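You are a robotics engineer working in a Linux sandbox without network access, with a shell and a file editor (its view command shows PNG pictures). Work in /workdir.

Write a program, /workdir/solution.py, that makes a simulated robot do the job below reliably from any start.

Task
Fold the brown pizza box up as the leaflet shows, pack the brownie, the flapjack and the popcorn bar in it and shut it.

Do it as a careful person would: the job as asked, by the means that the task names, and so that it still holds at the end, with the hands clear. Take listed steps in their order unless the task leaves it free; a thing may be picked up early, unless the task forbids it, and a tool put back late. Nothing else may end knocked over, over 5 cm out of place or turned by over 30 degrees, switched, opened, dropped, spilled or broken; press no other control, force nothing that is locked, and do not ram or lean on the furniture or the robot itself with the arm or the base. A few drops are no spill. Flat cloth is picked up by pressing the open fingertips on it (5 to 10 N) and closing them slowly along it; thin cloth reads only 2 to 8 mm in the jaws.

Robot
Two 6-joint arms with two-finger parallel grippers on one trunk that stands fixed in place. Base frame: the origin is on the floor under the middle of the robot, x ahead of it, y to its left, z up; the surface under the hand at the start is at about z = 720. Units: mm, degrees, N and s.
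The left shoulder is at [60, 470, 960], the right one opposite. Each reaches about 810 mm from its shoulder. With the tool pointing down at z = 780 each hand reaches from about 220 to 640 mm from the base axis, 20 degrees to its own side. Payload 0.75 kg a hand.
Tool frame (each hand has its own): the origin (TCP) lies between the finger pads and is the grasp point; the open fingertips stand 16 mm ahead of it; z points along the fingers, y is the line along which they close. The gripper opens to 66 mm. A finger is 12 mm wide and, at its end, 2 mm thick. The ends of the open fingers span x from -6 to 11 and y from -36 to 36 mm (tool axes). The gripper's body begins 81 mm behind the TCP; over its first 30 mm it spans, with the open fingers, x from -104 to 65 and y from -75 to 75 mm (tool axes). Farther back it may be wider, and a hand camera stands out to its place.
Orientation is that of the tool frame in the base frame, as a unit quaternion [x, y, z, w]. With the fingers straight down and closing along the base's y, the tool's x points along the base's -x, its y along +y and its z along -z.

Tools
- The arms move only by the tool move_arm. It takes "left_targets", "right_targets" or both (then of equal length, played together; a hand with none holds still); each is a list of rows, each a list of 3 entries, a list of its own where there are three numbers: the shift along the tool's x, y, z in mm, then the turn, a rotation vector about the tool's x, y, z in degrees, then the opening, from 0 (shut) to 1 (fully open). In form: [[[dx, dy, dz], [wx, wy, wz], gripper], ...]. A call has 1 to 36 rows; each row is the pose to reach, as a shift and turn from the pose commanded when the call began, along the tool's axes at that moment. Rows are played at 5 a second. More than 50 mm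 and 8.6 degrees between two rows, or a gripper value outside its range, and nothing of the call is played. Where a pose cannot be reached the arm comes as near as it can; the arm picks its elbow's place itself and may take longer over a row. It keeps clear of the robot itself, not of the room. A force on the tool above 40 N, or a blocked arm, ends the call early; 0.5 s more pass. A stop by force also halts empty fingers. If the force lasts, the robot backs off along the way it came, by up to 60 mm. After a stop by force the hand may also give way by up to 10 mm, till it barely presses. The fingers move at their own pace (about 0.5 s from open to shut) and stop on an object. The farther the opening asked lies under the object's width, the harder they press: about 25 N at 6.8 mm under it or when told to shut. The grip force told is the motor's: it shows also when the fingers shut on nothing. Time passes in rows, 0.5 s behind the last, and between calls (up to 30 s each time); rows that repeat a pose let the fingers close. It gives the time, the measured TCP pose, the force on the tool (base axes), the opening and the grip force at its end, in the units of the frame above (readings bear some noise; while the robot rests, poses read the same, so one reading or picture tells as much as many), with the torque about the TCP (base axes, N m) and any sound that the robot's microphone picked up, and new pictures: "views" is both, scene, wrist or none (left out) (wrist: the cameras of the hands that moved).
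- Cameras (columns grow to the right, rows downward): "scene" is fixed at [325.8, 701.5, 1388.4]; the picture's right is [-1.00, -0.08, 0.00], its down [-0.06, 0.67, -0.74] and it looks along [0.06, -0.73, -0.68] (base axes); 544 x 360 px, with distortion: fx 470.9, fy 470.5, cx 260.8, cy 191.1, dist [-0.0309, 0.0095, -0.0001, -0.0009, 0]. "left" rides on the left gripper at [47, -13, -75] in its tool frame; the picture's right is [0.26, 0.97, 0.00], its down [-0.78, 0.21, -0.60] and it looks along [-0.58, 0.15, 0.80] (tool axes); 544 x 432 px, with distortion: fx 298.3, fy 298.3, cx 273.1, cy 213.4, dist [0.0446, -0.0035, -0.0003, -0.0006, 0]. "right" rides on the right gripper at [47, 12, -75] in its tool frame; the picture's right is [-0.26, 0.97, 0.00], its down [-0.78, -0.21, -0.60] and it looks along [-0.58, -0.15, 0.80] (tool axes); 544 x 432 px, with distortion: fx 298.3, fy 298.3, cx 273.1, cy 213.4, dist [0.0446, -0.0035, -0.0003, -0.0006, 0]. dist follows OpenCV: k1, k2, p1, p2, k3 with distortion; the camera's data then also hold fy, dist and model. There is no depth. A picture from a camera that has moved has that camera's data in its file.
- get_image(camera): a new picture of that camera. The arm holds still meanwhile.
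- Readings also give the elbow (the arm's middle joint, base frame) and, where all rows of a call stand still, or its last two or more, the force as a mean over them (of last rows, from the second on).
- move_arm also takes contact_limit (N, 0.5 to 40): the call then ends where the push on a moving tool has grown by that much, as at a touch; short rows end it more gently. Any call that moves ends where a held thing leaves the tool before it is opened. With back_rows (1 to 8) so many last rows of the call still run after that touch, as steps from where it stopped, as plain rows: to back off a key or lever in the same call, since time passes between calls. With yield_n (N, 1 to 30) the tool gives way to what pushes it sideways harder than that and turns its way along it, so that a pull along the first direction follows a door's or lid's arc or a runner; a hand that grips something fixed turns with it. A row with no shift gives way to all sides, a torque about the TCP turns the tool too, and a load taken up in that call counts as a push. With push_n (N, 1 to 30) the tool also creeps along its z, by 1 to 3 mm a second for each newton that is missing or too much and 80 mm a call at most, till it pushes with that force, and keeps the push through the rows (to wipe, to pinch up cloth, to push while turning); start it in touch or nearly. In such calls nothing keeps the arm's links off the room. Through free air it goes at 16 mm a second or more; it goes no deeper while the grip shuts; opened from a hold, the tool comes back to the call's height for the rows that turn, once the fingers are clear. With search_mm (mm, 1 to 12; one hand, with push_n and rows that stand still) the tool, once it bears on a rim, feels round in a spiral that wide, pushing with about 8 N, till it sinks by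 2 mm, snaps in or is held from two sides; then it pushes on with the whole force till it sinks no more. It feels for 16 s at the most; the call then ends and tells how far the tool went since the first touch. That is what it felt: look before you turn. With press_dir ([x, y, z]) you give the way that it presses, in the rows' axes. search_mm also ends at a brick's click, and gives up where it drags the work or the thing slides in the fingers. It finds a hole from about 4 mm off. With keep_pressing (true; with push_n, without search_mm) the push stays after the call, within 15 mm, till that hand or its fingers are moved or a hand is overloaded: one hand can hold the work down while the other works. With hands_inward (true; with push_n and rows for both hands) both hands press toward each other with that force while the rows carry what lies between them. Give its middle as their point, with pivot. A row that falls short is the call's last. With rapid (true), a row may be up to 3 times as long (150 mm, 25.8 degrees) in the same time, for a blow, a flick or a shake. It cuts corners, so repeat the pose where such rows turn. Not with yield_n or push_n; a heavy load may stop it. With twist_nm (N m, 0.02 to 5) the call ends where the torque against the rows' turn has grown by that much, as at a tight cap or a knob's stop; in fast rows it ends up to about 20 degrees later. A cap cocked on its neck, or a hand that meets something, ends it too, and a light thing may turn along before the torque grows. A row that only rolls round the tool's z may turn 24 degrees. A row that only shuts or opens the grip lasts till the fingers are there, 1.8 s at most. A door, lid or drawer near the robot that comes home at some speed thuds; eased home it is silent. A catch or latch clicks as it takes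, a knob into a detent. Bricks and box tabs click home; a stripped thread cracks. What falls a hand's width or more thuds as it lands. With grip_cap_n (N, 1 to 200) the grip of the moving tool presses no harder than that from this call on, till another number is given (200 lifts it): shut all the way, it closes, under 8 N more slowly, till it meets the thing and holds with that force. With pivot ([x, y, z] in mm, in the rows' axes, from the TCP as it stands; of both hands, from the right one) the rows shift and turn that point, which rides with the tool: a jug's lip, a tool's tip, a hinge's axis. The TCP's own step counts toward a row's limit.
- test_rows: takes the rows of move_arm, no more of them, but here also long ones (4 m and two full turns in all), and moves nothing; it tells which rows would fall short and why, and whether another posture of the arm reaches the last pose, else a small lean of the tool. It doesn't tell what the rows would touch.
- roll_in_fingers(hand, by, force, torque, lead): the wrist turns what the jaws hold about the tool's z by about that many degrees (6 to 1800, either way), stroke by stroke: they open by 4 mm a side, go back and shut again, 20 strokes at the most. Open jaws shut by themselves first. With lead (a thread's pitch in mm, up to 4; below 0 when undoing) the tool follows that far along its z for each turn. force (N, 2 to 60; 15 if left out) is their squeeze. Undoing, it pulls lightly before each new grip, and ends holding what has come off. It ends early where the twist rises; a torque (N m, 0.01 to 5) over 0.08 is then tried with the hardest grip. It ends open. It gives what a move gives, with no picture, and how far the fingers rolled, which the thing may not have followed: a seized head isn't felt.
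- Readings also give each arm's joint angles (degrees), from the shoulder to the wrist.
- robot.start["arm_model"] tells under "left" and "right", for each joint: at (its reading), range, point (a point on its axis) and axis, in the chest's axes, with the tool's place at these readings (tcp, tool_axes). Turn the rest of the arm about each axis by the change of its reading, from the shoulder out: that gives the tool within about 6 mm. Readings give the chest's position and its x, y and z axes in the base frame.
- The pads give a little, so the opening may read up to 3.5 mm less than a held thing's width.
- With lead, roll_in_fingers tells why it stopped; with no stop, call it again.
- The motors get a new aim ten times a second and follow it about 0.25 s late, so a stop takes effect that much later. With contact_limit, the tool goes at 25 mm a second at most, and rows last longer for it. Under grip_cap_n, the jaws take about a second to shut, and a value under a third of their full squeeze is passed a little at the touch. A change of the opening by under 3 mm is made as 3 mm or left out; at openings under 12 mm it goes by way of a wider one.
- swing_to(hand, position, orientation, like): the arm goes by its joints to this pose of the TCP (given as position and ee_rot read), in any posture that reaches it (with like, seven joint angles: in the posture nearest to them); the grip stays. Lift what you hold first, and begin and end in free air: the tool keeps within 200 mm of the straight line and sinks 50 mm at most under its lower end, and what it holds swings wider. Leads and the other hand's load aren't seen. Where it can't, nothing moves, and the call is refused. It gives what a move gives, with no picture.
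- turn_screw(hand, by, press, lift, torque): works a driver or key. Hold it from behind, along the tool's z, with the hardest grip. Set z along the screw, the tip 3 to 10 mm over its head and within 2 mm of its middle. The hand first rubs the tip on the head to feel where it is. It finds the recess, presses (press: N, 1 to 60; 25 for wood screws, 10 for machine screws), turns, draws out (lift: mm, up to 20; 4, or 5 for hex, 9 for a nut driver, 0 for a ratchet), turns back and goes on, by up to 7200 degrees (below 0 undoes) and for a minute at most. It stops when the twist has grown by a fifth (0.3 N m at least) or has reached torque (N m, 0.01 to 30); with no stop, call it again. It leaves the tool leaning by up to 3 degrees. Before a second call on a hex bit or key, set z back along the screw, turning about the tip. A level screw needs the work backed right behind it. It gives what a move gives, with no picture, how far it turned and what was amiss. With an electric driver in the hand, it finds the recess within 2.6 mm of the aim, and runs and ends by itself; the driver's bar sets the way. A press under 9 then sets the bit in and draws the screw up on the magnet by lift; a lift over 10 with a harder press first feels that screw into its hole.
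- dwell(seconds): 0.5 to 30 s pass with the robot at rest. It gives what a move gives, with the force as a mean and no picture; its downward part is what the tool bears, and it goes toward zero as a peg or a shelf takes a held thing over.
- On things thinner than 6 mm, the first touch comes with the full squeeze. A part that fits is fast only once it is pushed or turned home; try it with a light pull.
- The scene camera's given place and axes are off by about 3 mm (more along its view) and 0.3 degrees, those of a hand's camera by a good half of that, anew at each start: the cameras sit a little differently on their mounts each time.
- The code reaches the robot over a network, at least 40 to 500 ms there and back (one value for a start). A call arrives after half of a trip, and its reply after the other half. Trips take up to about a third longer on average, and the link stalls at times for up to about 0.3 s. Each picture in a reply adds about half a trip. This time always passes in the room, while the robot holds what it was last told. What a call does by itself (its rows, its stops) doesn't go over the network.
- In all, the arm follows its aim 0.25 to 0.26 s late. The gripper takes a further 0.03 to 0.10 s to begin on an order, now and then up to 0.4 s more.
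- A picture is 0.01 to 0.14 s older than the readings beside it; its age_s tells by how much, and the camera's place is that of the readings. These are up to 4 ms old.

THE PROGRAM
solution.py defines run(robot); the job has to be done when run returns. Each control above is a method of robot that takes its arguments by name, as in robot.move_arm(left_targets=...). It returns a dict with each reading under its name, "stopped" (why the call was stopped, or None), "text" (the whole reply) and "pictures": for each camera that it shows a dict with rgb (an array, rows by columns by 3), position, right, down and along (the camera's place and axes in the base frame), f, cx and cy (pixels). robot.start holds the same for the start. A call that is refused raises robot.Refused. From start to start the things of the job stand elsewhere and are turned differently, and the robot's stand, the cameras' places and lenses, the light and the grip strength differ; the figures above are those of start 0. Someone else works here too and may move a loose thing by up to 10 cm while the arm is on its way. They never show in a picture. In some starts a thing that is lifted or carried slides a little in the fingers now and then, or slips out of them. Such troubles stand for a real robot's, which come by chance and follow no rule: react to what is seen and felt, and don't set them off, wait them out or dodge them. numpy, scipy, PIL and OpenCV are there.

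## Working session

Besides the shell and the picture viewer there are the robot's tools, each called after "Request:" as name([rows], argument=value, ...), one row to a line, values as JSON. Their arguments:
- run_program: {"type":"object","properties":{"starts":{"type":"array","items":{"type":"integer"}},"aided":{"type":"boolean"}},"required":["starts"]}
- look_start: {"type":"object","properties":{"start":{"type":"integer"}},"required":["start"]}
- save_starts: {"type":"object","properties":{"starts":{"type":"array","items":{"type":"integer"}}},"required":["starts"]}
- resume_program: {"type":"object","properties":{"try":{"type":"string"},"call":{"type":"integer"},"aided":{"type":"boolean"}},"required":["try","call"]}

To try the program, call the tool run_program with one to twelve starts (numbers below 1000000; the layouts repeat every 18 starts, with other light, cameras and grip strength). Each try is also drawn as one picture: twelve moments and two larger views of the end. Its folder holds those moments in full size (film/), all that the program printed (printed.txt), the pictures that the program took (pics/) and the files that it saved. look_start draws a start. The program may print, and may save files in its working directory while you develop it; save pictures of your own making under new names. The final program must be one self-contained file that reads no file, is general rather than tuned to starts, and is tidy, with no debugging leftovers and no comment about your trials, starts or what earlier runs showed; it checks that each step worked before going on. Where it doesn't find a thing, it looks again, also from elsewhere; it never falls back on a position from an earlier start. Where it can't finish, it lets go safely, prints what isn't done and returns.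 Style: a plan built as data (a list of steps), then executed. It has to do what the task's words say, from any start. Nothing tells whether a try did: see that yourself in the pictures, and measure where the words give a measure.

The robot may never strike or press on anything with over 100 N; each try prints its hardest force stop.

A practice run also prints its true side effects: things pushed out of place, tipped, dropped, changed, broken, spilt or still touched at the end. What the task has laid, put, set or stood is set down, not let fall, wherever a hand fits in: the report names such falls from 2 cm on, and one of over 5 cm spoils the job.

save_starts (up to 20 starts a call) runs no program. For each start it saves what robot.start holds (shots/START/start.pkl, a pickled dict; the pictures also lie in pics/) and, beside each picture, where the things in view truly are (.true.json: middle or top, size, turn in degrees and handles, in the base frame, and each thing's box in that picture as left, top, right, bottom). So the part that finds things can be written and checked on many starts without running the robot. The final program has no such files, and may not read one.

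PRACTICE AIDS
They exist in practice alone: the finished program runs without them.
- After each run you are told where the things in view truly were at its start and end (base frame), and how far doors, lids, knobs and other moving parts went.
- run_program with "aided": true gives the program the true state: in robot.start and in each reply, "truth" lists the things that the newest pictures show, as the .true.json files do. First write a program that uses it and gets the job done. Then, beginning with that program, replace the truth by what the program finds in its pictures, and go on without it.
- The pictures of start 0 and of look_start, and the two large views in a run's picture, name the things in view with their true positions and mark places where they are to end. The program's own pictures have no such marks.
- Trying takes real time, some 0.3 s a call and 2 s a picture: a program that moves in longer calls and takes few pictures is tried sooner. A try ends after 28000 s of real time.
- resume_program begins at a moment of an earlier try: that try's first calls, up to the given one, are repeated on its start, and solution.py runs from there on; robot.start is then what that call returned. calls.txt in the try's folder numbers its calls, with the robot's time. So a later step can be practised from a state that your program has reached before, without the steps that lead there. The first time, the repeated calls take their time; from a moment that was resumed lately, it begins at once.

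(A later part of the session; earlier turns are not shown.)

```bash
cd /workdir; ls; wc -l src/*.py; cat src/p9_job.py; cat tmp/x1.py
```

```text
MUJOCO_LOG.TXT
dev
pics
runs
shots
solution.py
src
start0
tmp
   122 src/p1_kin.py
   139 src/p2_box.py
   168 src/p3_view.py
   310 src/p4_track.py
   106 src/p4b_things.py
   162 src/p5_rig.py
   122 src/p6_plan.py
   694 src/p7_fold.py
   291 src/p9_job.py
  2114 total
# ------------------------------------------------------------------ the job

BEST_PLACE = vec(375, -50, 182)
LOOKOUTS = [{"left": vec(340, 230, 950), "right": vec(330, -150, 960)},
            {"right": vec(360, -260, 990), "left": vec(380, 140, 980)},
            {"left": vec(310, 340, 980), "right": vec(300, -40, 980)}]
FIRST_LOOKS = [("right", (0, 130, 0), 170, -60), ("right", (0, 40, 0), 130, 80), ("right", (-20, 120, 0), 90, 10),
               ("left", (0, -90, 0), 160, -90), ("left", (0, -110, 0), 110, -10), ("left", (0, -120, 0), 80, -140)]


class Job:
    """Carries out manoeuvres: chooses how, brings the box and the hands into place, and looks."""

    def __init__(self, robot):
        self.rig, self.room, self.release = Rig(robot), None, {}
        self.bars = self.rig.bars

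    @property
    def box(self):
        return self.rig.tracker.box

    def obstacles(self, box, taking_bar=False):
        """The points that the whole arm keeps clear of, and those that the fingers may touch."""
        bars = [fill(bar.top, 12) for bar in self.bars.values()]
        return np.vstack([self.room.points] + bars * (not taking_bar)), np.vstack([box_points(box)] + bars * taking_bar)

    def choose(self, manoeuvre, box, enough=1.0, least=0.0, other=()):
        """The first way with enough ease, else the easiest."""
        obstacles, best, least = self.obstacles(box, manoeuvre.away > 0), None, max(least, manoeuvre.least_ease)
        for number, (hand, how) in enumerate(manoeuvre.choices(box)):
            if manoeuvre.failed.count(number) > 1:
                continue
            poses, hold = manoeuvre.poses(box, *how), None
            ease = self.room.ease(self.rig.arms[hand], poses, *obstacles, other, least)
            holder = manoeuvre.holder(other_hand(hand))
            if ease > least and holder:
                swept = np.vstack([arm_points(hand, pose) for pose in some(poses)])
                hold = self.choose(holder, box, enough, least, swept)
                ease = min(ease, hold.ease) if hold else least
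            if ease > least:
                best, least = Way(number, ease, hand, how, hold), ease
                if ease >= enough:
                    break
        return best

    def leeway(self, manoeuvre, places):
        """For each place of the box, the most degrees that a way of doing it leaves to the joints' limits."""
        box, best = self.box, {}
        turns = np.array([turn(Z, yaw - box.yaw) for yaw in places[:, 2]])
        solid, card = self.obstacles(box, manoeuvre.away > 0)
        origins = np.c_[places[:, :2], np.full(len(places), TABLE_Z)]
        for hand, how in manoeuvre.choices(box):
            poses = manoeuvre.poses(box, *how)
            away, poses = poses[:manoeuvre.away], some(poses[manoeuvre.away:])
            if (not away or self.room.ease(self.rig.arms[hand], away, solid, card) > 0.5) and all(
                    clearance(hand, pose, card, fingers=False) > 4 for pose in poses):
                leeway = self.rig.arms[hand].leeway(
                    [Pose(origins + turns @ (pose.pos - box.origin), turns @ pose.rot, 0) for pose in poses])
                best[hand] = np.maximum(leeway, best.get(hand, 0))
        for hand, holder in ((hand, manoeuvre.holder(other_hand(hand))) for hand in best):
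            if holder:
                best[hand] = np.minimum(best[hand], self.leeway(holder, places))
        return np.max([np.zeros(len(places)), *best.values()], 0)

    def places_for(self, manoeuvre, sides):
        """Places of the box at which the manoeuvre may be possible, the most promising first."""
        box, weights = self.box, (1.3, 1, 3)
        yaws = range(152, 213, 6) if sides else [box.yaw]
        places = np.array(list(product(np.arange(self.room.least_x, 500, 12), range(-270, 51, 20), yaws)))
        leeway = np.minimum(self.leeway(manoeuvre, places),
                            self.leeway(Clamp(HANDS, sides) if sides else Drag(), places))
        gaps = self.room.gaps(box, places)
        costs = (np.linalg.norm((places - BEST_PLACE) * weights, axis=1) + 12 * np.maximum(12 - leeway, 0)
                 + 0.2 * np.linalg.norm((places - box.state[:3]) * weights, axis=1) + 6 * np.maximum(25 - gaps, 0))
        costs[(leeway < 8 * manoeuvre.least_ease) | (gaps < 10)] = np.inf
        while costs.min() < np.inf:
            best = costs.argmin()
            yield places[best]
            costs += np.maximum(45 - np.linalg.norm((places - places[best]) * weights, axis=1), 0)
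            costs[best] = np.inf

    def mover_to(self, place, sides):
        """The manoeuvre that slides the box there past other things, or None."""
        box = self.box
        least_gap = min(self.room.gaps(box, [box.state[:3]])[0] - 3, 8)
        for bow in ((0, 0, 0), (0, -25, 0), (-25, 0, 0), (-35, -50, 0)):
            stops = [(box.state[:3] + place) / 2 + bow, place]
            mover = Carry(sides, stops) if sides else Drag(stops)
            if (self.room.gaps(box, [stage.state[:3] for stage in slide(box, stops)]).min() > least_gap
                    and self.choose(mover, box)):
                return mover
        return None

    def make_room(self, manoeuvre):
        """Slides the box to a good place at which the manoeuvre can be done."""
        sides = [side for side in ("far side", "near side") if self.box[side] > 60]
        best, ease = None, 1.2 * manoeuvre.least_ease
        for place in islice(self.places_for(manoeuvre, sides), 60):
            mover = self.mover_to(place, sides)
            way = mover and self.choose(manoeuvre, slide(self.box, [place])[-1], 0.9, ease)
            if way:
                best, ease = mover, way.ease
                if ease >= 0.9:
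                    break
        if best:
            self.attempt(best)
        return bool(best)

    def astray(self):
        """Whether the box has crept too near the table's edge or other things."""
        return self.box.origin[0] < self.room.least_x - 10 or self.room.gaps(self.box, [self.box.state[:3]])[0] < 7

    def travel(self, hand, goal):
        """Takes a hand through free air, parking the other if that is in the way."""
        if self.rig.arms[hand].pose.rows_to(goal, 0.1) == 1:
            return
        other = self.rig.arms[other_hand(hand)]
        fixed = np.vstack(self.obstacles(self.box))
        points = np.vstack([fixed, arm_points(other.hand, other.pose)])
        clear = clearance(hand, goal, arm_points(other.hand, other.pose)) > 12
        way = route(self.rig.arms[hand], goal, points) if clear else None
        if way is None:
            aside = route(other, parked(other.hand), np.vstack([fixed, arm_points(hand, self.rig.arms[hand].pose)]))
            way = route(self.rig.arms[hand], goal, np.vstack([fixed, arm_points(other.hand, parked(other.hand))]))
            if not (aside and way):
                raise Trouble(f"the {hand} hand finds no free way")
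            self.rig.move({other.hand: aside}, free=True)
        self.rig.move({hand: way}, free=True, grip_cap_n=200)

    def visit(self, look):
        """The view that this look gives, in a list; none if the hand cannot get there."""
        way = self.choose(look, self.box)
        with suppress(Trouble):
            if way:
                self.travel(look.hand, look.poses(self.box, *way.how)[0])
                return self.rig.views(look.hand)
        return []

    def survey(self):
        """Finds the blank and what stands around it, from one lookout or the next."""
        views = self.rig.views(*CAMERAS)
        for lookout in LOOKOUTS:
            with suppress(Trouble):
                self.rig.tracker.forget()
                self.bars.clear()
                for hand, place in lookout.items():
                    self.rig.swing(hand, place, hand_rot(90, 15))
                return self.explore(self.rig.views("right", "left", "scene") + views)
        raise Trouble("the blank, the leaflet and the bars are not all to be seen")

    def explore(self, views):
        """Looks at the blank from several sides, which also tells how far the arms' readings are off."""
        if not self.rig.tracker.locate(views[:1], {}, 10, blank_candidates(views[0])):
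            raise Trouble("the blank is not to be seen")
        self.furnish(views)
        for hand, point, height, toward in FIRST_LOOKS:
            seen = self.visit(Look.along(hand, self.box.to_base(point), height, toward))
            if seen:
                self.look(["scene"] * (height > 150), {}, 0.1, seen)
        if not self.furnish(views + self.visit(Look.along("left", self.bars["flapjack"].origin, 150, -20))):
            raise Trouble("the leaflet or the tray is not to be seen")

    def furnish(self, views):
        """Puts the leaflet and the tray with its bars into the room; tells whether they showed clearly."""
        views = [self.rig.tracker.prepare(view) for view in views]
        leaflet, leaflet_score = LEAFLET.find(views, vec(self.box.origin[0] + 310, self.box.origin[1], -90), 300, 30)[0]
        tray, tray_score = TRAY.find(views, vec(440, 220, 0), 300, 180)[0]
        self.room = Room([fill(placed(PAGE, leaflet), 15), fill(placed(TRAY_RIM * (1, 1, -0.4), tray), 12)], self.box)
        for name, shift in ON_TRAY.items():
            self.bars[name] = Bar(vec(*placed(shift, tray)[:2], tray[2]), BAR_COLOURS[name],
                                  [view for view in views if view.name == "left"])
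        return min(leaflet_score, tray_score) > 0.45

    def look(self, cameras, ranges, slid=36, earlier=()):
        """Finds the box anew. Where that fails, it looks from elsewhere and searches farther."""
        rig = self.rig
        if rig.tracker.locate([*earlier, *rig.views(*cameras)], ranges, slid):
            return
        rig.move({hand: [raised(hand, arm.pose, 150)] for hand, arm in rig.arms.items()}, pace=20, free=True)
        for hand, toward in (("left", -70), ("right", 60), ("left", -10), ("right", 0)):
            seen = self.visit(Look.along(hand, self.box.origin, 210, toward))
            if seen and rig.tracker.locate(seen + rig.views(other_hand(hand), "scene"), ranges, 125):
                return
        raise Trouble("the box is not to be found")

    def find_bar(self, name, sure=0.65):
        """Finds a bar near where it was, else farther off and from other sides."""
        bar, uncovered = self.bars[name], self.rig.tracker.prepare
        looks = (Look.along("left", bar.origin, 200, toward) for toward in (-20, -100, 60, -160))
        if not (bar.locate(uncovered(*self.rig.views("left")), 30, sure)
                or any(bar.locate(uncovered(view), 170) for look in looks for view in self.visit(look))):
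            raise Trouble(f"the {name} is not to be found")

    def attempt(self, manoeuvre):
        way = self.choose(manoeuvre, self.box)
        if manoeuvre.wants_room and (way is None or self.astray()) and self.make_room(manoeuvre):
            return
        if way is None:
            manoeuvre.settle_for_less()
            return
        other = other_hand(way.hand)
        holder, poses = manoeuvre.holder(other), manoeuvre.poses(self.box, *way.how)
        stations = {other: holder.poses(self.box, *way.hold.how)[0]} if way.hold else {}
        stations[way.hand] = poses[0]
        idle = arm_points(other, self.rig.arms[other].pose)
        if not way.hold and min(clearance(way.hand, pose, idle) for pose in poses) < 40:
            self.travel(other, parked(other))
        for station in stations.items():
            self.travel(*station)
        manoeuvre.aim(self, list(stations))
        aimed = manoeuvre.poses(self.box, *way.how)[1]
        if np.linalg.norm(aimed.pos - poses[1].pos) > 10 or aimed.rot[:, 0] @ poses[1].rot[:, 0] < cos(8):
            return
        for station in stations.items():
            self.travel(*station)
        angles, failed = self.box.state[3:], manoeuvre.failed
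        manoeuvre.failed += (way.number,)
        if way.hold:
            holder.perform(self, other, way.hold.how)
        manoeuvre.perform(self, way.hand, way.how)
        if max(self.box.state[3:] - angles) > 5:
            manoeuvre.failed = failed

    def finish(self, hand, way, ranges, second_look=None):
        """Withdraws both hands and sees where the box is and where, within these ranges, its hinges are."""
        self.rig.move({hand: way}, pace=14, free=True)
        release, self.release = self.release, {}
        if release:
            self.rig.move(release, pace=20, free=True)
        views = self.rig.views(hand, *release) + (self.visit(second_look) if second_look else [])
        self.look(["scene"], ranges, earlier=views)

    def let_go(self):
        """Stops pressing, frees what the jaws hold and lifts both hands clear."""
        self.release = {}
        for hand, arm in sorted(self.rig.arms.items(), key=lambda item: item[1].pose.push.any()):
            for _ in range(3):
                with suppress(Trouble):
                    width = self.rig.measured(hand).opening
                    loose = arm.pose.but(opening=min(width + 10 * (width > 1), FULL_OPEN), push=(0, 0, 0))
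                    up = raised(hand, loose, 130)
                    self.rig.move({hand: [loose] * 3 + [up, up.but(opening=FULL_OPEN)]},
                                  pace=12, checked=False, grip_cap_n=200)
                    self.rig.swing(hand, *arm.command)
                    break

    def carry_out(self, manoeuvres):
        """Attempts the first of the manoeuvres that is not done, until the last one is."""
        while not manoeuvres[-1].done(self):
            manoeuvre = next(manoeuvre for manoeuvre in manoeuvres if not manoeuvre.done(self))
            if manoeuvre.tries == 0:
                raise Trouble("every try has failed")
            manoeuvre.tries -= 1
            try:
                self.attempt(manoeuvre)
            except Trouble:
                manoeuvre.recover(self)


def build_plan():
    """The steps in their order: what each is to achieve, and the manoeuvres that lead there."""
    return [
        ("fold the far side up", [Swivel(), Crease(["far side"], 12), Side("far side", 85.5, 151)]),
        ("fold the near side up", [Crease(["near side"], 12), Side("near side", 85.5, 149)]),
        ("fold the far back ear in", [Ear("far back ear", 86, 169)]),
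        ("fold the near back ear in", [Ear("near back ear", 86, 169)]),
        ("fold the far front ear in", [Ear("far front ear", 81, 159)]),
        ("fold the near front ear in", [Ear("near front ear", 81, 160)]),
        ("fold the front up, over and down", [Crease(["top", "inner"], 10), Lock()]),
        ("fold the far wing in", [Crease(["far wing"], 89)]),
        ("fold the near wing in", [Crease(["near wing"], 89)]),
        ("fold the flap in", [Crease(["flap"], 86)]),
        ("fold the back wall up", [Prise(), Lid(26, [(14, 10), (84, 12)])]),
        ("pack the brownie", [Nudge("brownie"), Pack("brownie", 56)]),
        ("pack the flapjack", [Nudge("flapjack"), Pack("flapjack", 7)]),
        ("pack the popcorn bar", [Nudge("popcorn bar"), Pack("popcorn bar", -41)]),
        ("shut the lid", [Lid(174, [(14, 10), (86, 14), (88, 60), (80, 80), (79, 95), (90, 90)])]),
    ]


def run(robot):
    job, plan = Job(robot), build_plan()
    try:
        job.survey()
        while plan:
            job.carry_out(plan[0][1])
            plan.pop(0)
        print("The box is folded, packed and shut.")
    except Trouble as trouble:
        job.let_go()
        print(f"Stopped because {trouble}. Not done: {'; '.join(goal for goal, _ in plan)}.")
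WATCHES={14:(4,'scene')}
_lp=Lid.perform
def lid_perform(self,job,hand,how):
    if self.wanted<90: return _lp(self,job,hand,how)
    _,before,*way=self.poses(job.box,*how); rig=job.rig; V=job.box.axes[:,1]
    rig.move({hand:[before]},pace=15,free=True); rig.move({hand:way},pace=9,hold=5); end=way[-1]
    def mv(p,**k): rig.move({hand:[p]},pace=6,views='both',**k)
    if not rig.clicks: mv(end.but(push=-20*Z-5*V),hold=10)
    if not rig.clicks: mv(end.but(push=-25*Z),hold=30)
    for h in (0,4,10,20,40): mv(end.but(h*Z,push=(0,0,0)),hold=5)
    rig.robot.dwell(seconds=5); rig.robot.get_image(camera='scene'); raise KeyError('done')
Lid.perform=lid_perform
```

```bash
cd /workdir; cat src/p2_box.py
```

```text
# ----------------------------------------------------------- the box's shape
# Box frame: origin on the table under the middle of the bottom, u across the
# box, v toward the lid, z up. "near" is the side at +u, "far" the one at -u.

CARD = 3.0
SIDE_U, EAR_V, WALL_V, WALL = 86.5, 88.2, 91.6, 49.2
LID_V, FLAP_V, WING_U, INNER_EDGE = 140.9, 313.8, 82.5, -192.7


def mirrored(half):
    return half + [(-u, v) for u, v in half[::-1]]


def panel_table():
    """Name, parent and outline of each panel; the outline's last side is its hinge."""
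    rows = [
        ("bottom", None, mirrored([(SIDE_U, -WALL_V), (SIDE_U, WALL_V)])),
        ("front", "bottom", mirrored([(SIDE_U, -WALL_V), (SIDE_U, -140.6)])),
        ("top", "front", mirrored([(83.0, -140.6), (83.0, -147.5)])),
        ("inner", "top", mirrored([(82.5, -147.5), (82.5, INNER_EDGE)])),
        ("back", "bottom", mirrored([(SIDE_U, WALL_V), (SIDE_U, LID_V)])),
        ("lid", "back", mirrored([(WING_U, LID_V), (WING_U, FLAP_V)])),
        ("flap", "lid", mirrored([(76.0, FLAP_V), (66.0, 352.5)])),
    ]
    for side, sign in (("near", 1), ("far", -1)):
        for name, parent, outline in (
                (" side", "bottom", [(SIDE_U, -EAR_V), (135.7, -EAR_V), (135.7, EAR_V), (SIDE_U, EAR_V)]),
                (" front ear", side + " side", [(88.8, -EAR_V), (88.8, -147), (123, -147), (134, -127), (134, -EAR_V)]),
                (" back ear", side + " side", [(88.8, EAR_V), (88.8, 143.6), (123, 143.6), (134, 124), (134, EAR_V)]),
                (" wing", "lid", [(WING_U, 145), (100, 157), (112, 172), (121, 191), (121, 296), (WING_U, 310)])):
            rows.append((side + name, parent, [(sign * u, v) for u, v in outline]))
    return rows


class Panel:
    def __init__(self, name, parent, outline):
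        self.name, self.parent = name, parent
        self.corners = np.array([(u, v, CARD / 2) for u, v in outline])
        outward = unit(np.cross(np.roll(self.corners, -1, 0) - self.corners, Z))
        self.outward = outward * np.sign(outward[0] @ (self.corners[0] - self.corners.mean(0)))
        self.axis = np.cross(Z, self.outward[-1])


PANELS = [Panel(*row) for row in panel_table()]
INDEX = {panel.name: i for i, panel in enumerate(PANELS)}
PARENT = np.array([INDEX.get(panel.parent, 0) for panel in PANELS])
CARRIES = np.linalg.matrix_power(np.eye(len(PANELS)) + np.eye(len(PANELS))[PARENT].T, 3) > 0
SLOTS = [((sign * 30, v), (sign * 66, v), out) for sign in (1, -1) for v, out in ((-87.0, Y), (-82.2, -Y))]


class Box:
    """The box's place (x, y, yaw) followed by the angle of each hinge."""
    SIZE = 2 + len(PANELS)

    def __init__(self, state):
        self.state = np.array(state, float)
        self.yaw = self.state[2]
        self.origin, self.axes = vec(*self.state[:2], TABLE_Z), turn(Z, self.yaw)
        rots, shifts = [self.axes], [self.origin]
        for panel, parent, angle in zip(PANELS[1:], PARENT[1:], self.state[3:]):
            rots.append(rots[parent] @ turn(panel.axis, angle))
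            shifts.append(shifts[parent] + (rots[parent] - rots[-1]) @ panel.corners[0])
        self.rots, self.shifts = np.array(rots), np.array(shifts)

    def __getitem__(self, name):
        return self.state[2 + INDEX[name]]

    def folded(self, angles):
        state = self.state.copy()
        for name, angle in angles.items():
            state[2 + INDEX[name]] = angle
        return Box(state)

    def to_base(self, point):
        return self.origin + np.asarray(point, float) @ self.axes.T

    def to_box(self, point):
        return (point - self.origin) @ self.axes

    def on_panel(self, name, u, v, above=0.0):
        """Where the blank's point (u, v) now lies, in the box frame."""
        i = INDEX[name]
        return self.to_box(self.rots[i] @ vec(u, v, CARD / 2 + above) + self.shifts[i])

    def corners(self, name):
        i = INDEX[name]
        return PANELS[i].corners @ self.rots[i].T + self.shifts[i]

    def hides(self, eye, points, panels=(True,) * len(PANELS)):
        """Which of the points lie behind one of these panels, seen from the eye."""
        hidden = np.zeros(len(points), bool)
        distance = np.linalg.norm(points - eye, axis=1)
        for panel, rot, shift in compress(zip(PANELS, self.rots, self.shifts), panels):
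            start, ends = (eye - shift) @ rot, (points - shift) @ rot
            share = (CARD / 2 - start[2]) / (ends[:, 2] - start[2] + 1e-9)
            hits = start + share[:, None] * (ends - start)
            inside = (((hits[:, None] - panel.corners) * panel.outward).sum(2) < 1.0).all(1)
            hidden |= inside & (share > 0) & ((1 - share) * distance > 0) & (abs(ends[:, 2] - CARD / 2) > CARD)
        return hidden


class Strokes:
    """The box's cut edges and creases, divided into short straight strokes."""
    LENGTH, SAMPLES = 17.0, 9

    def __init__(self):
        sides = [(0, vec(*a, CARD / 2), vec(*b, CARD / 2), out, False) for a, b, out in SLOTS]
        for i, panel in enumerate(PANELS):
            children = [child for child in PANELS if child.parent == panel.name]
            for k, (a, b, out) in enumerate(zip(panel.corners, np.roll(panel.corners, -1, 0), panel.outward)):
                if not any(child.outward[-1] @ out < -0.999 for child in children):
                    sides.append((i, a, b, out, k == len(panel.corners) - 1))
        rows = []
        for i, a, b, out, crease in sides:
            count = round(np.linalg.norm(b - a) / self.LENGTH)
            for k in range(count):
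                shares = (k + np.linspace(0.08, 0.92, self.SAMPLES)) / count
                rows.append((i, a + shares[:, None] * (b - a), out, crease))
        self.panel, self.points, self.outward, self.crease = map(np.array, zip(*rows))

    def seen_from(self, box, eye):
        """Both rims of each stroke in its panel's frame, and which strokes show as dark lines."""
        sight = np.einsum("nij,ni->nj", box.rots[self.panel], eye - box.shifts[self.panel]) - self.points.mean(1)
        face = np.sign(sight[:, 2])
        cut_shows = ((sight * self.outward).sum(1) > 0) & ~self.crease
        bend = np.r_[0, box.state[3:]][self.panel]
        inset = np.where(self.crease & (face > 0), np.tan(np.radians(np.clip(bend, 0, 120)) / 2), 0)
        upper = self.points + (CARD / 2 * (face[:, None] * Z - inset[:, None] * self.outward))[:, None]
        lower = upper - (CARD * face * cut_shows)[:, None, None] * Z
        return np.stack([upper, lower], 1), self.crease & (abs(bend) < 25)

    def place(self, box, rims, chosen):
        panel = self.panel[chosen]
        return np.einsum("nij,nabj->nabi", box.rots[panel], rims[chosen]) + box.shifts[panel][:, None, None]


STROKES = Strokes()
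```

```bash
cd /workdir; cat src/p7_fold.py | sed -n 1,330p
```

```text
# -------------------------------------------------------------- manoeuvres

def rest_angle(bent):
    """The angle that a crease springs back to."""
    return max(0.6 * (bent - 14), 0)


Way = namedtuple("Way", "number ease hand how hold")
OWN_SIDE = {"left": -90, "right": 90}


def between(keys, step):
    """Rows of angles that lead from key to key, by at most this step."""
    keys = np.array(keys, float)
    return np.vstack([keys[0]] + [np.linspace(a, b, int(np.ceil(abs(b - a).max() / step)) + 1)[1:]
                                  for a, b in zip(keys, keys[1:])])


def slide(box, stops):
    """The box on its way from place (x, y, yaw) to place."""
    return [Box(np.r_[stage / (1, 1, 6), box.state[3:]])
            for stage in between(np.array([box.state[:3], *stops]) * (1, 1, 6), 22)]


def letting_go(hand, pose):
    loose = pose.but(push=(0, 0, 0))
    up = raised(hand, loose.but(opening=30), 105)
    return [loose, loose.but(2 * Z), loose.but(2 * Z, opening=30), up, up.but(opening=FULL_OPEN)]


def other_hand(hand):
    return HANDS[hand == "left"]


class Manoeuvre:
    """A piece of work for one hand, which can be done in several ways.

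    choices() lists the ways, best first; poses() gives the poses of one of them, beginning with the
    one from which the hand looks. All but the first `away` of them go with the box.
    """
    tries, away, failed, wants_room, least_ease = 9, 0, (), True, 0.5

    def holder(self, hand):
        """How this other hand holds the box meanwhile, if it has to."""
        return None

    def ranges(self, box):
        """The angles between which the hinges that it moves may end."""
        return {}

    def aim(self, job, hands):
        job.look(hands, {}, slid=3)

    def settle_for_less(self):
        """Where there is no room, tight ways will have to do, and those that have failed before."""
        self.failed, self.least_ease = (), self.least_ease * (1 if self.failed else 0.5)

    def recover(self, job):
        job.let_go()
        job.look(CAMERAS, self.ranges(job.box))


class Pin(Manoeuvre):
    """Shut fingers pin the bottom to the table."""

    def __init__(self, hand, places, press=18):
        self.hand, self.places, self.press = hand, places, press

    def choices(self, box):
        away, card = OWN_SIDE[self.hand], box_points(box)
        for place, lean, off, closing in product(self.places, (20, 34), (0, 35, -35), (90, -90, 0, 180)):
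            how = vec(*place, CARD), hand_rot(away + off + closing, lean, away + off)
            if clearance(self.hand, Pose.at(box, *how, 0), card[card[:, 2] > TABLE_Z + 15]) > 2:
                yield self.hand, how

    def poses(self, box, place, rot):
        down = Pose.at(box, place, rot, 0)
        return [down.but(92 * Z, opening=FULL_OPEN), down.but(17 * Z), down, down.but(push=-self.press * Z)]

    def perform(self, job, hand, how):
        _, above, *down = self.poses(job.box, *how)
        job.rig.move({hand: [above]}, pace=15, free=True)
        job.rig.move({hand: down}, pace=6)
        job.release = {hand: [down[0], raised(hand, down[0], 105).but(opening=FULL_OPEN)]}


class Clamp(Manoeuvre):
    """The fingers take a standing side by its rim, and lean it out so that its ears clear the floor."""
    LEANING = 81.0

    def __init__(self, hands, sides):
        self.hands, self.sides = hands, sides

    def choices(self, box):
        for lean, v, hand, side, closing in product((15, 30, 42), (50, 15), self.hands, self.sides, (0, 180)):
            yield hand, (side, v * sin(OWN_SIDE[hand]), hand_rot(closing, lean, OWN_SIDE[hand]))

    def grip(self, box, side, v, rot):
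        sign = np.sign(PANELS[INDEX[side]].corners[0, 0])
        return Pose.at(box, box.on_panel(side, sign * (SIDE_U + 35), v), turn(Y, sign * (86 - box[side])) @ rot, 0)

    def poses(self, box, side, *how):
        grip, leaning, upright = (self.grip(box.folded({side: angle}), side, *how)
                                  for angle in (box[side], min(box[side], self.LEANING), 93))
        return [grip.but(65 * Z, opening=FULL_OPEN), grip.but(opening=36), grip, grip.but(push=-10 * Z),
                leaning.but(push=-10 * Z), Pose(upright.pos, grip.rot, 0, -10 * Z)]

    def perform(self, job, hand, how):
        _, around, *way, upright = self.poses(job.box, *how)
        job.rig.move({hand: [around]}, pace=15, free=True)
        job.rig.move({hand: way}, pace=12)
        job.release = {hand: [upright] * 2 + letting_go(hand, upright)}


class Carry(Clamp):
    """Slides the box over the table by a standing side."""
    wants_room = False

    def __init__(self, sides, stops):
        super().__init__(HANDS[::-1], sides)
        self.stops = stops

    def poses(self, box, *how):
        return super().poses(box, *how)[:3] + [self.grip(stage, *how).but(Z) for stage in slide(box, self.stops)]

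    def perform(self, job, hand, how):
        _, around, *way = self.poses(job.box, *how)
        job.rig.move({hand: [around]}, pace=15, free=True)
        job.rig.move({hand: way}, pace=12, carrying=True)
        job.rig.tracker.expect(slide(job.box, self.stops)[-1], [0])
        job.finish(hand, letting_go(hand, way[-1]), {})


class Look(Manoeuvre):
    """Aims a hand's camera at a point, with the fingertips at a given height above it."""

    def __init__(self, hand, target, height, rots):
        self.hand, self.target, self.height, self.rots = hand, target, height, rots

    @staticmethod
    def along(hand, target, height, toward):
        """The look about along this bearing."""
        home = bearing(SHOULDER[hand] - target)
        return Look(hand, target, height, [hand_rot(toward + off + 90, lean, home)
                                           for lean, off in product((0, 20, 35), (0, 30, -30, 60, -60, 100, -100))])

    def choices(self, box):
        return ((self.hand, (rot,)) for rot in self.rots)

    def poses(self, box, rot):
        sight = rot @ (-0.5, 0, 1)
        return [Pose(self.target + sight * self.height / sight[2] - rot @ TIP, rot, FULL_OPEN)]


class Drag(Manoeuvre):
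    """Both open fingertips press on the bottom and slide the box over the table."""
    wants_room, PRESS, OPENING = False, 13.0, FULL_OPEN

    def __init__(self, stops=()):
        self.stops = stops

    def stages(self, box):
        return slide(box, self.stops)

    def choices(self, box):
        for lean, hand, v, off, closing in product((0, 22), HANDS[::-1], (0, 40, -40), (0, 35, -35), (90, -90)):
            yield hand, (vec(0, v, CARD), hand_rot(OWN_SIDE[hand] + off + closing, lean, OWN_SIDE[hand] + off))

    def poses(self, box, tip, rot):
        return ([Pose.at(box, tip + 87 * Z, rot, FULL_OPEN)]
                + [Pose.at(stage, tip, rot, self.OPENING) for stage in self.stages(box)])

    def perform(self, job, hand, how):
        _, *way = self.poses(job.box, *how)
        job.rig.move({hand: [way[0].but(12 * Z)]}, pace=15, free=True)
        job.rig.move({hand: [way[0], way[0].but(push=-self.PRESS * Z)]}, pace=6, hold=1)
        job.rig.move({hand: [b.but(push=self.PRESS * (0.4 * unit(b.pos - a.pos) - Z)) for a, b in zip(way, way[1:])]},
                     pace=10)
        job.rig.tracker.expect(self.stages(job.box)[-1], [0])
        job.finish(hand, [way[-1].but(push=-self.PRESS * Z), way[-1], raised(hand, way[-1], 150).but(0, FULL_OPEN)], {})


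class Swivel(Drag):
    """Shut fingers push a blank that lies much askew round by its edge, while the other hand pins its middle."""
    wants_room, PRESS, OPENING = True, 6.0, 0

    def holder(self, hand):
        return Pin(hand, [(0, 0)], 5)

    @staticmethod
    def lack(box):
        return np.clip(box.yaw, 170, 206) - box.yaw

    def done(self, job):
        return abs(self.lack(job.box)) < 8 or self.tries < 4

    def stages(self, box):
        return slide(box, [box.state[:3] + (self.lack(box) + 6 * np.sign(self.lack(box))) * Z])

    def choices(self, box):
        for lean, off, closing in product((10, 25), (0, 35, -35), (90, -90)):
            yield "left", (vec(-95 * np.sign(self.lack(box)), -168, 0), hand_rot(closing, lean, OWN_SIDE["left"] + off))


class Crease(Manoeuvre):
    """One fingertip pins the card behind a crease. The hand rolls about it and closes, so that the
    other finger takes the panel's edge up and over. Each stroke leaves the panel standing higher."""
    tries, caught, TILT, ROLL, PRESS = 28, False, 2.5, 35.0, 20.0

    def __init__(self, hinges, wanted):
        self.hinges, self.wanted = hinges, wanted
        first, last = (PANELS[INDEX[hinges[k]]] for k in (0, -1))
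        self.out = -first.outward[-1]
        reach = (last.corners - first.corners[0]) @ self.out
        self.width = reach.max()
        self.middle = last.corners[reach > self.width - 1].mean(0) - self.width * self.out + CARD / 2 * Z

    def angle(self, box):
        return sum(box[name] for name in self.hinges)

    def start(self, box):
        """The panel counts as flat until the jaws have been felt to take its edge up."""
        return self.angle(box) * (self.angle(box) > (13 if self.caught else 28))

    def done(self, job):
        return self.angle(job.box) + job.box["front"] * ("top" in self.hinges) >= self.wanted

    def ranges(self, box):
        start, name = self.start(box), self.hinges[0]
        if start:
            return {name: (box[name] - 10, max(start, rest_angle(self.stroke(start)[1][-1][0])) + 20)}
        return {name: (18 if self.caught and self.width < 45 else -2, max(box[name] + 15, 32))}

    def stroke(self, start):
        """How far behind the crease the pin stands, and the panel's angle, the roll and the opening in turn."""
        behind = FULL_OPEN - (4.5 if self.width > 45 else 6) - self.width * (cos(start) + 0.03 * sin(start))
        behind, roll, stages = min(behind, self.width + 10), -self.TILT, []
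        end = 120 if start < 52 else 172 if start < 80 else 179
        for angle in start + np.r_[0, 0.9, 1.8, 3, 4.8, 7, 10, np.linspace(13, end - start, int(end - start) // 6)]:
            along, outward = vec(cos(angle), sin(angle)), vec(sin(angle), -cos(angle))
            edge = vec(behind, -CARD / 2) + CARD / 2 * outward + self.width * along
            if not stages:
                depth = edge @ (-sin(roll), cos(roll)) if start < 45 else 14
            if not stages or angle < 84 + max(roll for _, roll, _ in stages):
                if stages and angle - roll > 55 and depth > 10:
                    depth -= 0.55 * (angle - stages[-1][0])
                roll = np.clip(bearing(edge) - np.degrees(np.arcsin(depth / np.linalg.norm(edge))), roll, self.ROLL)
                opening, depth = edge @ (cos(roll), sin(roll)), edge @ (-sin(roll), cos(roll))
                stages.append((angle, roll, opening - 0.1 * depth))
                if roll >= self.ROLL - 3 * (start == 0) and angle - roll < 47:
                    break
            else:
                tip = edge - depth * along
                stages.append((angle, bearing(tip), np.linalg.norm(tip)))
        return behind, stages

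    def choices(self, box):
        for along, hand, flip in product((0, 20, -20, 40, -40), HANDS[::-1], (1, -1)):
            if len(self.hinges) == 1 or abs(along) <= 20:
                yield hand, (along, flip)

    def pose(self, box, how, behind, roll, opening):
        along, flip = how
        sideways = np.cross(Z, self.out)
        rot = turn(sideways, -roll) @ np.column_stack([flip * sideways, flip * self.out, -Z])
        pin = self.middle + along * sideways - behind * self.out
        return Pose.at(box, pin + opening / 2 * flip * rot[:, 1], rot, opening)

    def poses(self, box, *how):
        behind, stages = self.stroke(self.start(box))
        down = self.pose(box, how, behind, -self.TILT, FULL_OPEN)
        return ([down.but(Z * (35 + self.width * sin(min(self.angle(box), 90)))), down]
                + [self.pose(box, how, behind, roll, opening) for _, roll, opening in stages[6:]])

    def perform(self, job, hand, how):
        box, rig, start = job.box, job.rig, self.start(job.box)
        behind, stages = self.stroke(start)
        down, out = self.poses(box, *how)[1], box.axes @ self.out
        toward = unit((SHOULDER[hand] - down.pos)[:2]) @ out[:2]
        wedging, slack = max(toward, 0) / self.ROLL, max(-toward, 0) * (start < 45)

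        def pressed(angle, roll, opening, squeeze):
            """An arm presses harder of itself while it stretches, and less while it draws in."""
            inward = np.interp(angle, (25, 60, 140, 170), (0, 4, 5, 0)) if start else 6 - 2 * slack
            return self.pose(box, how, behind, roll, opening).but(
                0, max(opening - squeeze, 0), (11 * wedging * roll - 10 * slack - self.PRESS) * Z - inward * out)

        rig.move({hand: [down.but(12 * Z)]}, pace=15, free=True)
        rig.move({hand: [down, down.but(push=-self.PRESS * Z)]}, pace=6, hold=1)
        squeeze = FULL_OPEN if start == 0 else 12 if start < 45 else 4
        closing = [down.but(0, max(stages[0][2] - squeeze, 0), -(self.PRESS + 3 * slack) * Z)] * 2
        if start < 45:
            rig.move({hand: closing + [pressed(*stage, squeeze) for stage in stages[:4]]}, grip_cap_n=6)
        if 0 < start < 45:
            squeeze = np.clip(stages[3][2] - rig.measured(hand).opening + 3, 1, 9)
        rig.move({hand: [pressed(*stage, squeeze) for stage in stages[4 * (start < 45):]]},
                 pace=6, hold=20 * (start > 75 or len(self.hinges) > 1), grip_cap_n=12 if start else 8.5)
        width = rig.measured(hand).opening
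        self.caught = start > 0 or (width > 35 and rig.reply[hand + "_gripper_force"] > 2)
        behind -= (stages[-1][2] - width) / 2
        back = [(roll, opening + 4) for angle, roll, opening in stages[::-2] if angle > 121] or [(stages[-1][1], width)]
        back = [self.pose(box, how, behind, *stage).but(push=8 * (wedging * stage[0] - 1) * Z)
                for stage in between(back + [(back[-1][0] - 5, FULL_OPEN)], 9)]
        rig.arms[hand].pose.opening = back[0].opening = width + 4
        aslant = Look(hand, box.to_base(self.middle - 15 * self.out), 110,
                      [self.pose(box, how, 0, roll, 0).rot for roll in (24, 30, 16, -16)])
        job.finish(hand, back + [back[-1].but(45 * Z, push=(0, 0, 0)), down.but(100 * Z)], self.ranges(box), aslant)
        self.wanted -= start > max(self.wanted - 8, 70)


class Sweep(Manoeuvre):
    """A finger takes a panel round its crease, well past the angle that it is to keep."""

    def __init__(self, name, wanted, bend):
        self.name, self.wanted, self.bend = name, wanted, bend
        self.side, self.signs = PANELS[INDEX[name]].parent, np.sign(PANELS[INDEX[name]].corners[0, :2])

    def done(self, job):
        return job.box[self.name] >= self.wanted

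    def ranges(self, box):
        return {self.name: (max(box[self.name] - 25, min(box[self.name], 0) - 2), 110)}

    def second_look(self, box, hand):
        return None

    def perform(self, job, hand, how):
        start = job.box[self.name]
        above, *way = self.poses(job.box, *how)
        job.rig.move({hand: [above.but(opening=way[0].opening)] * 2 + way[:1]}, pace=15, free=True)
```

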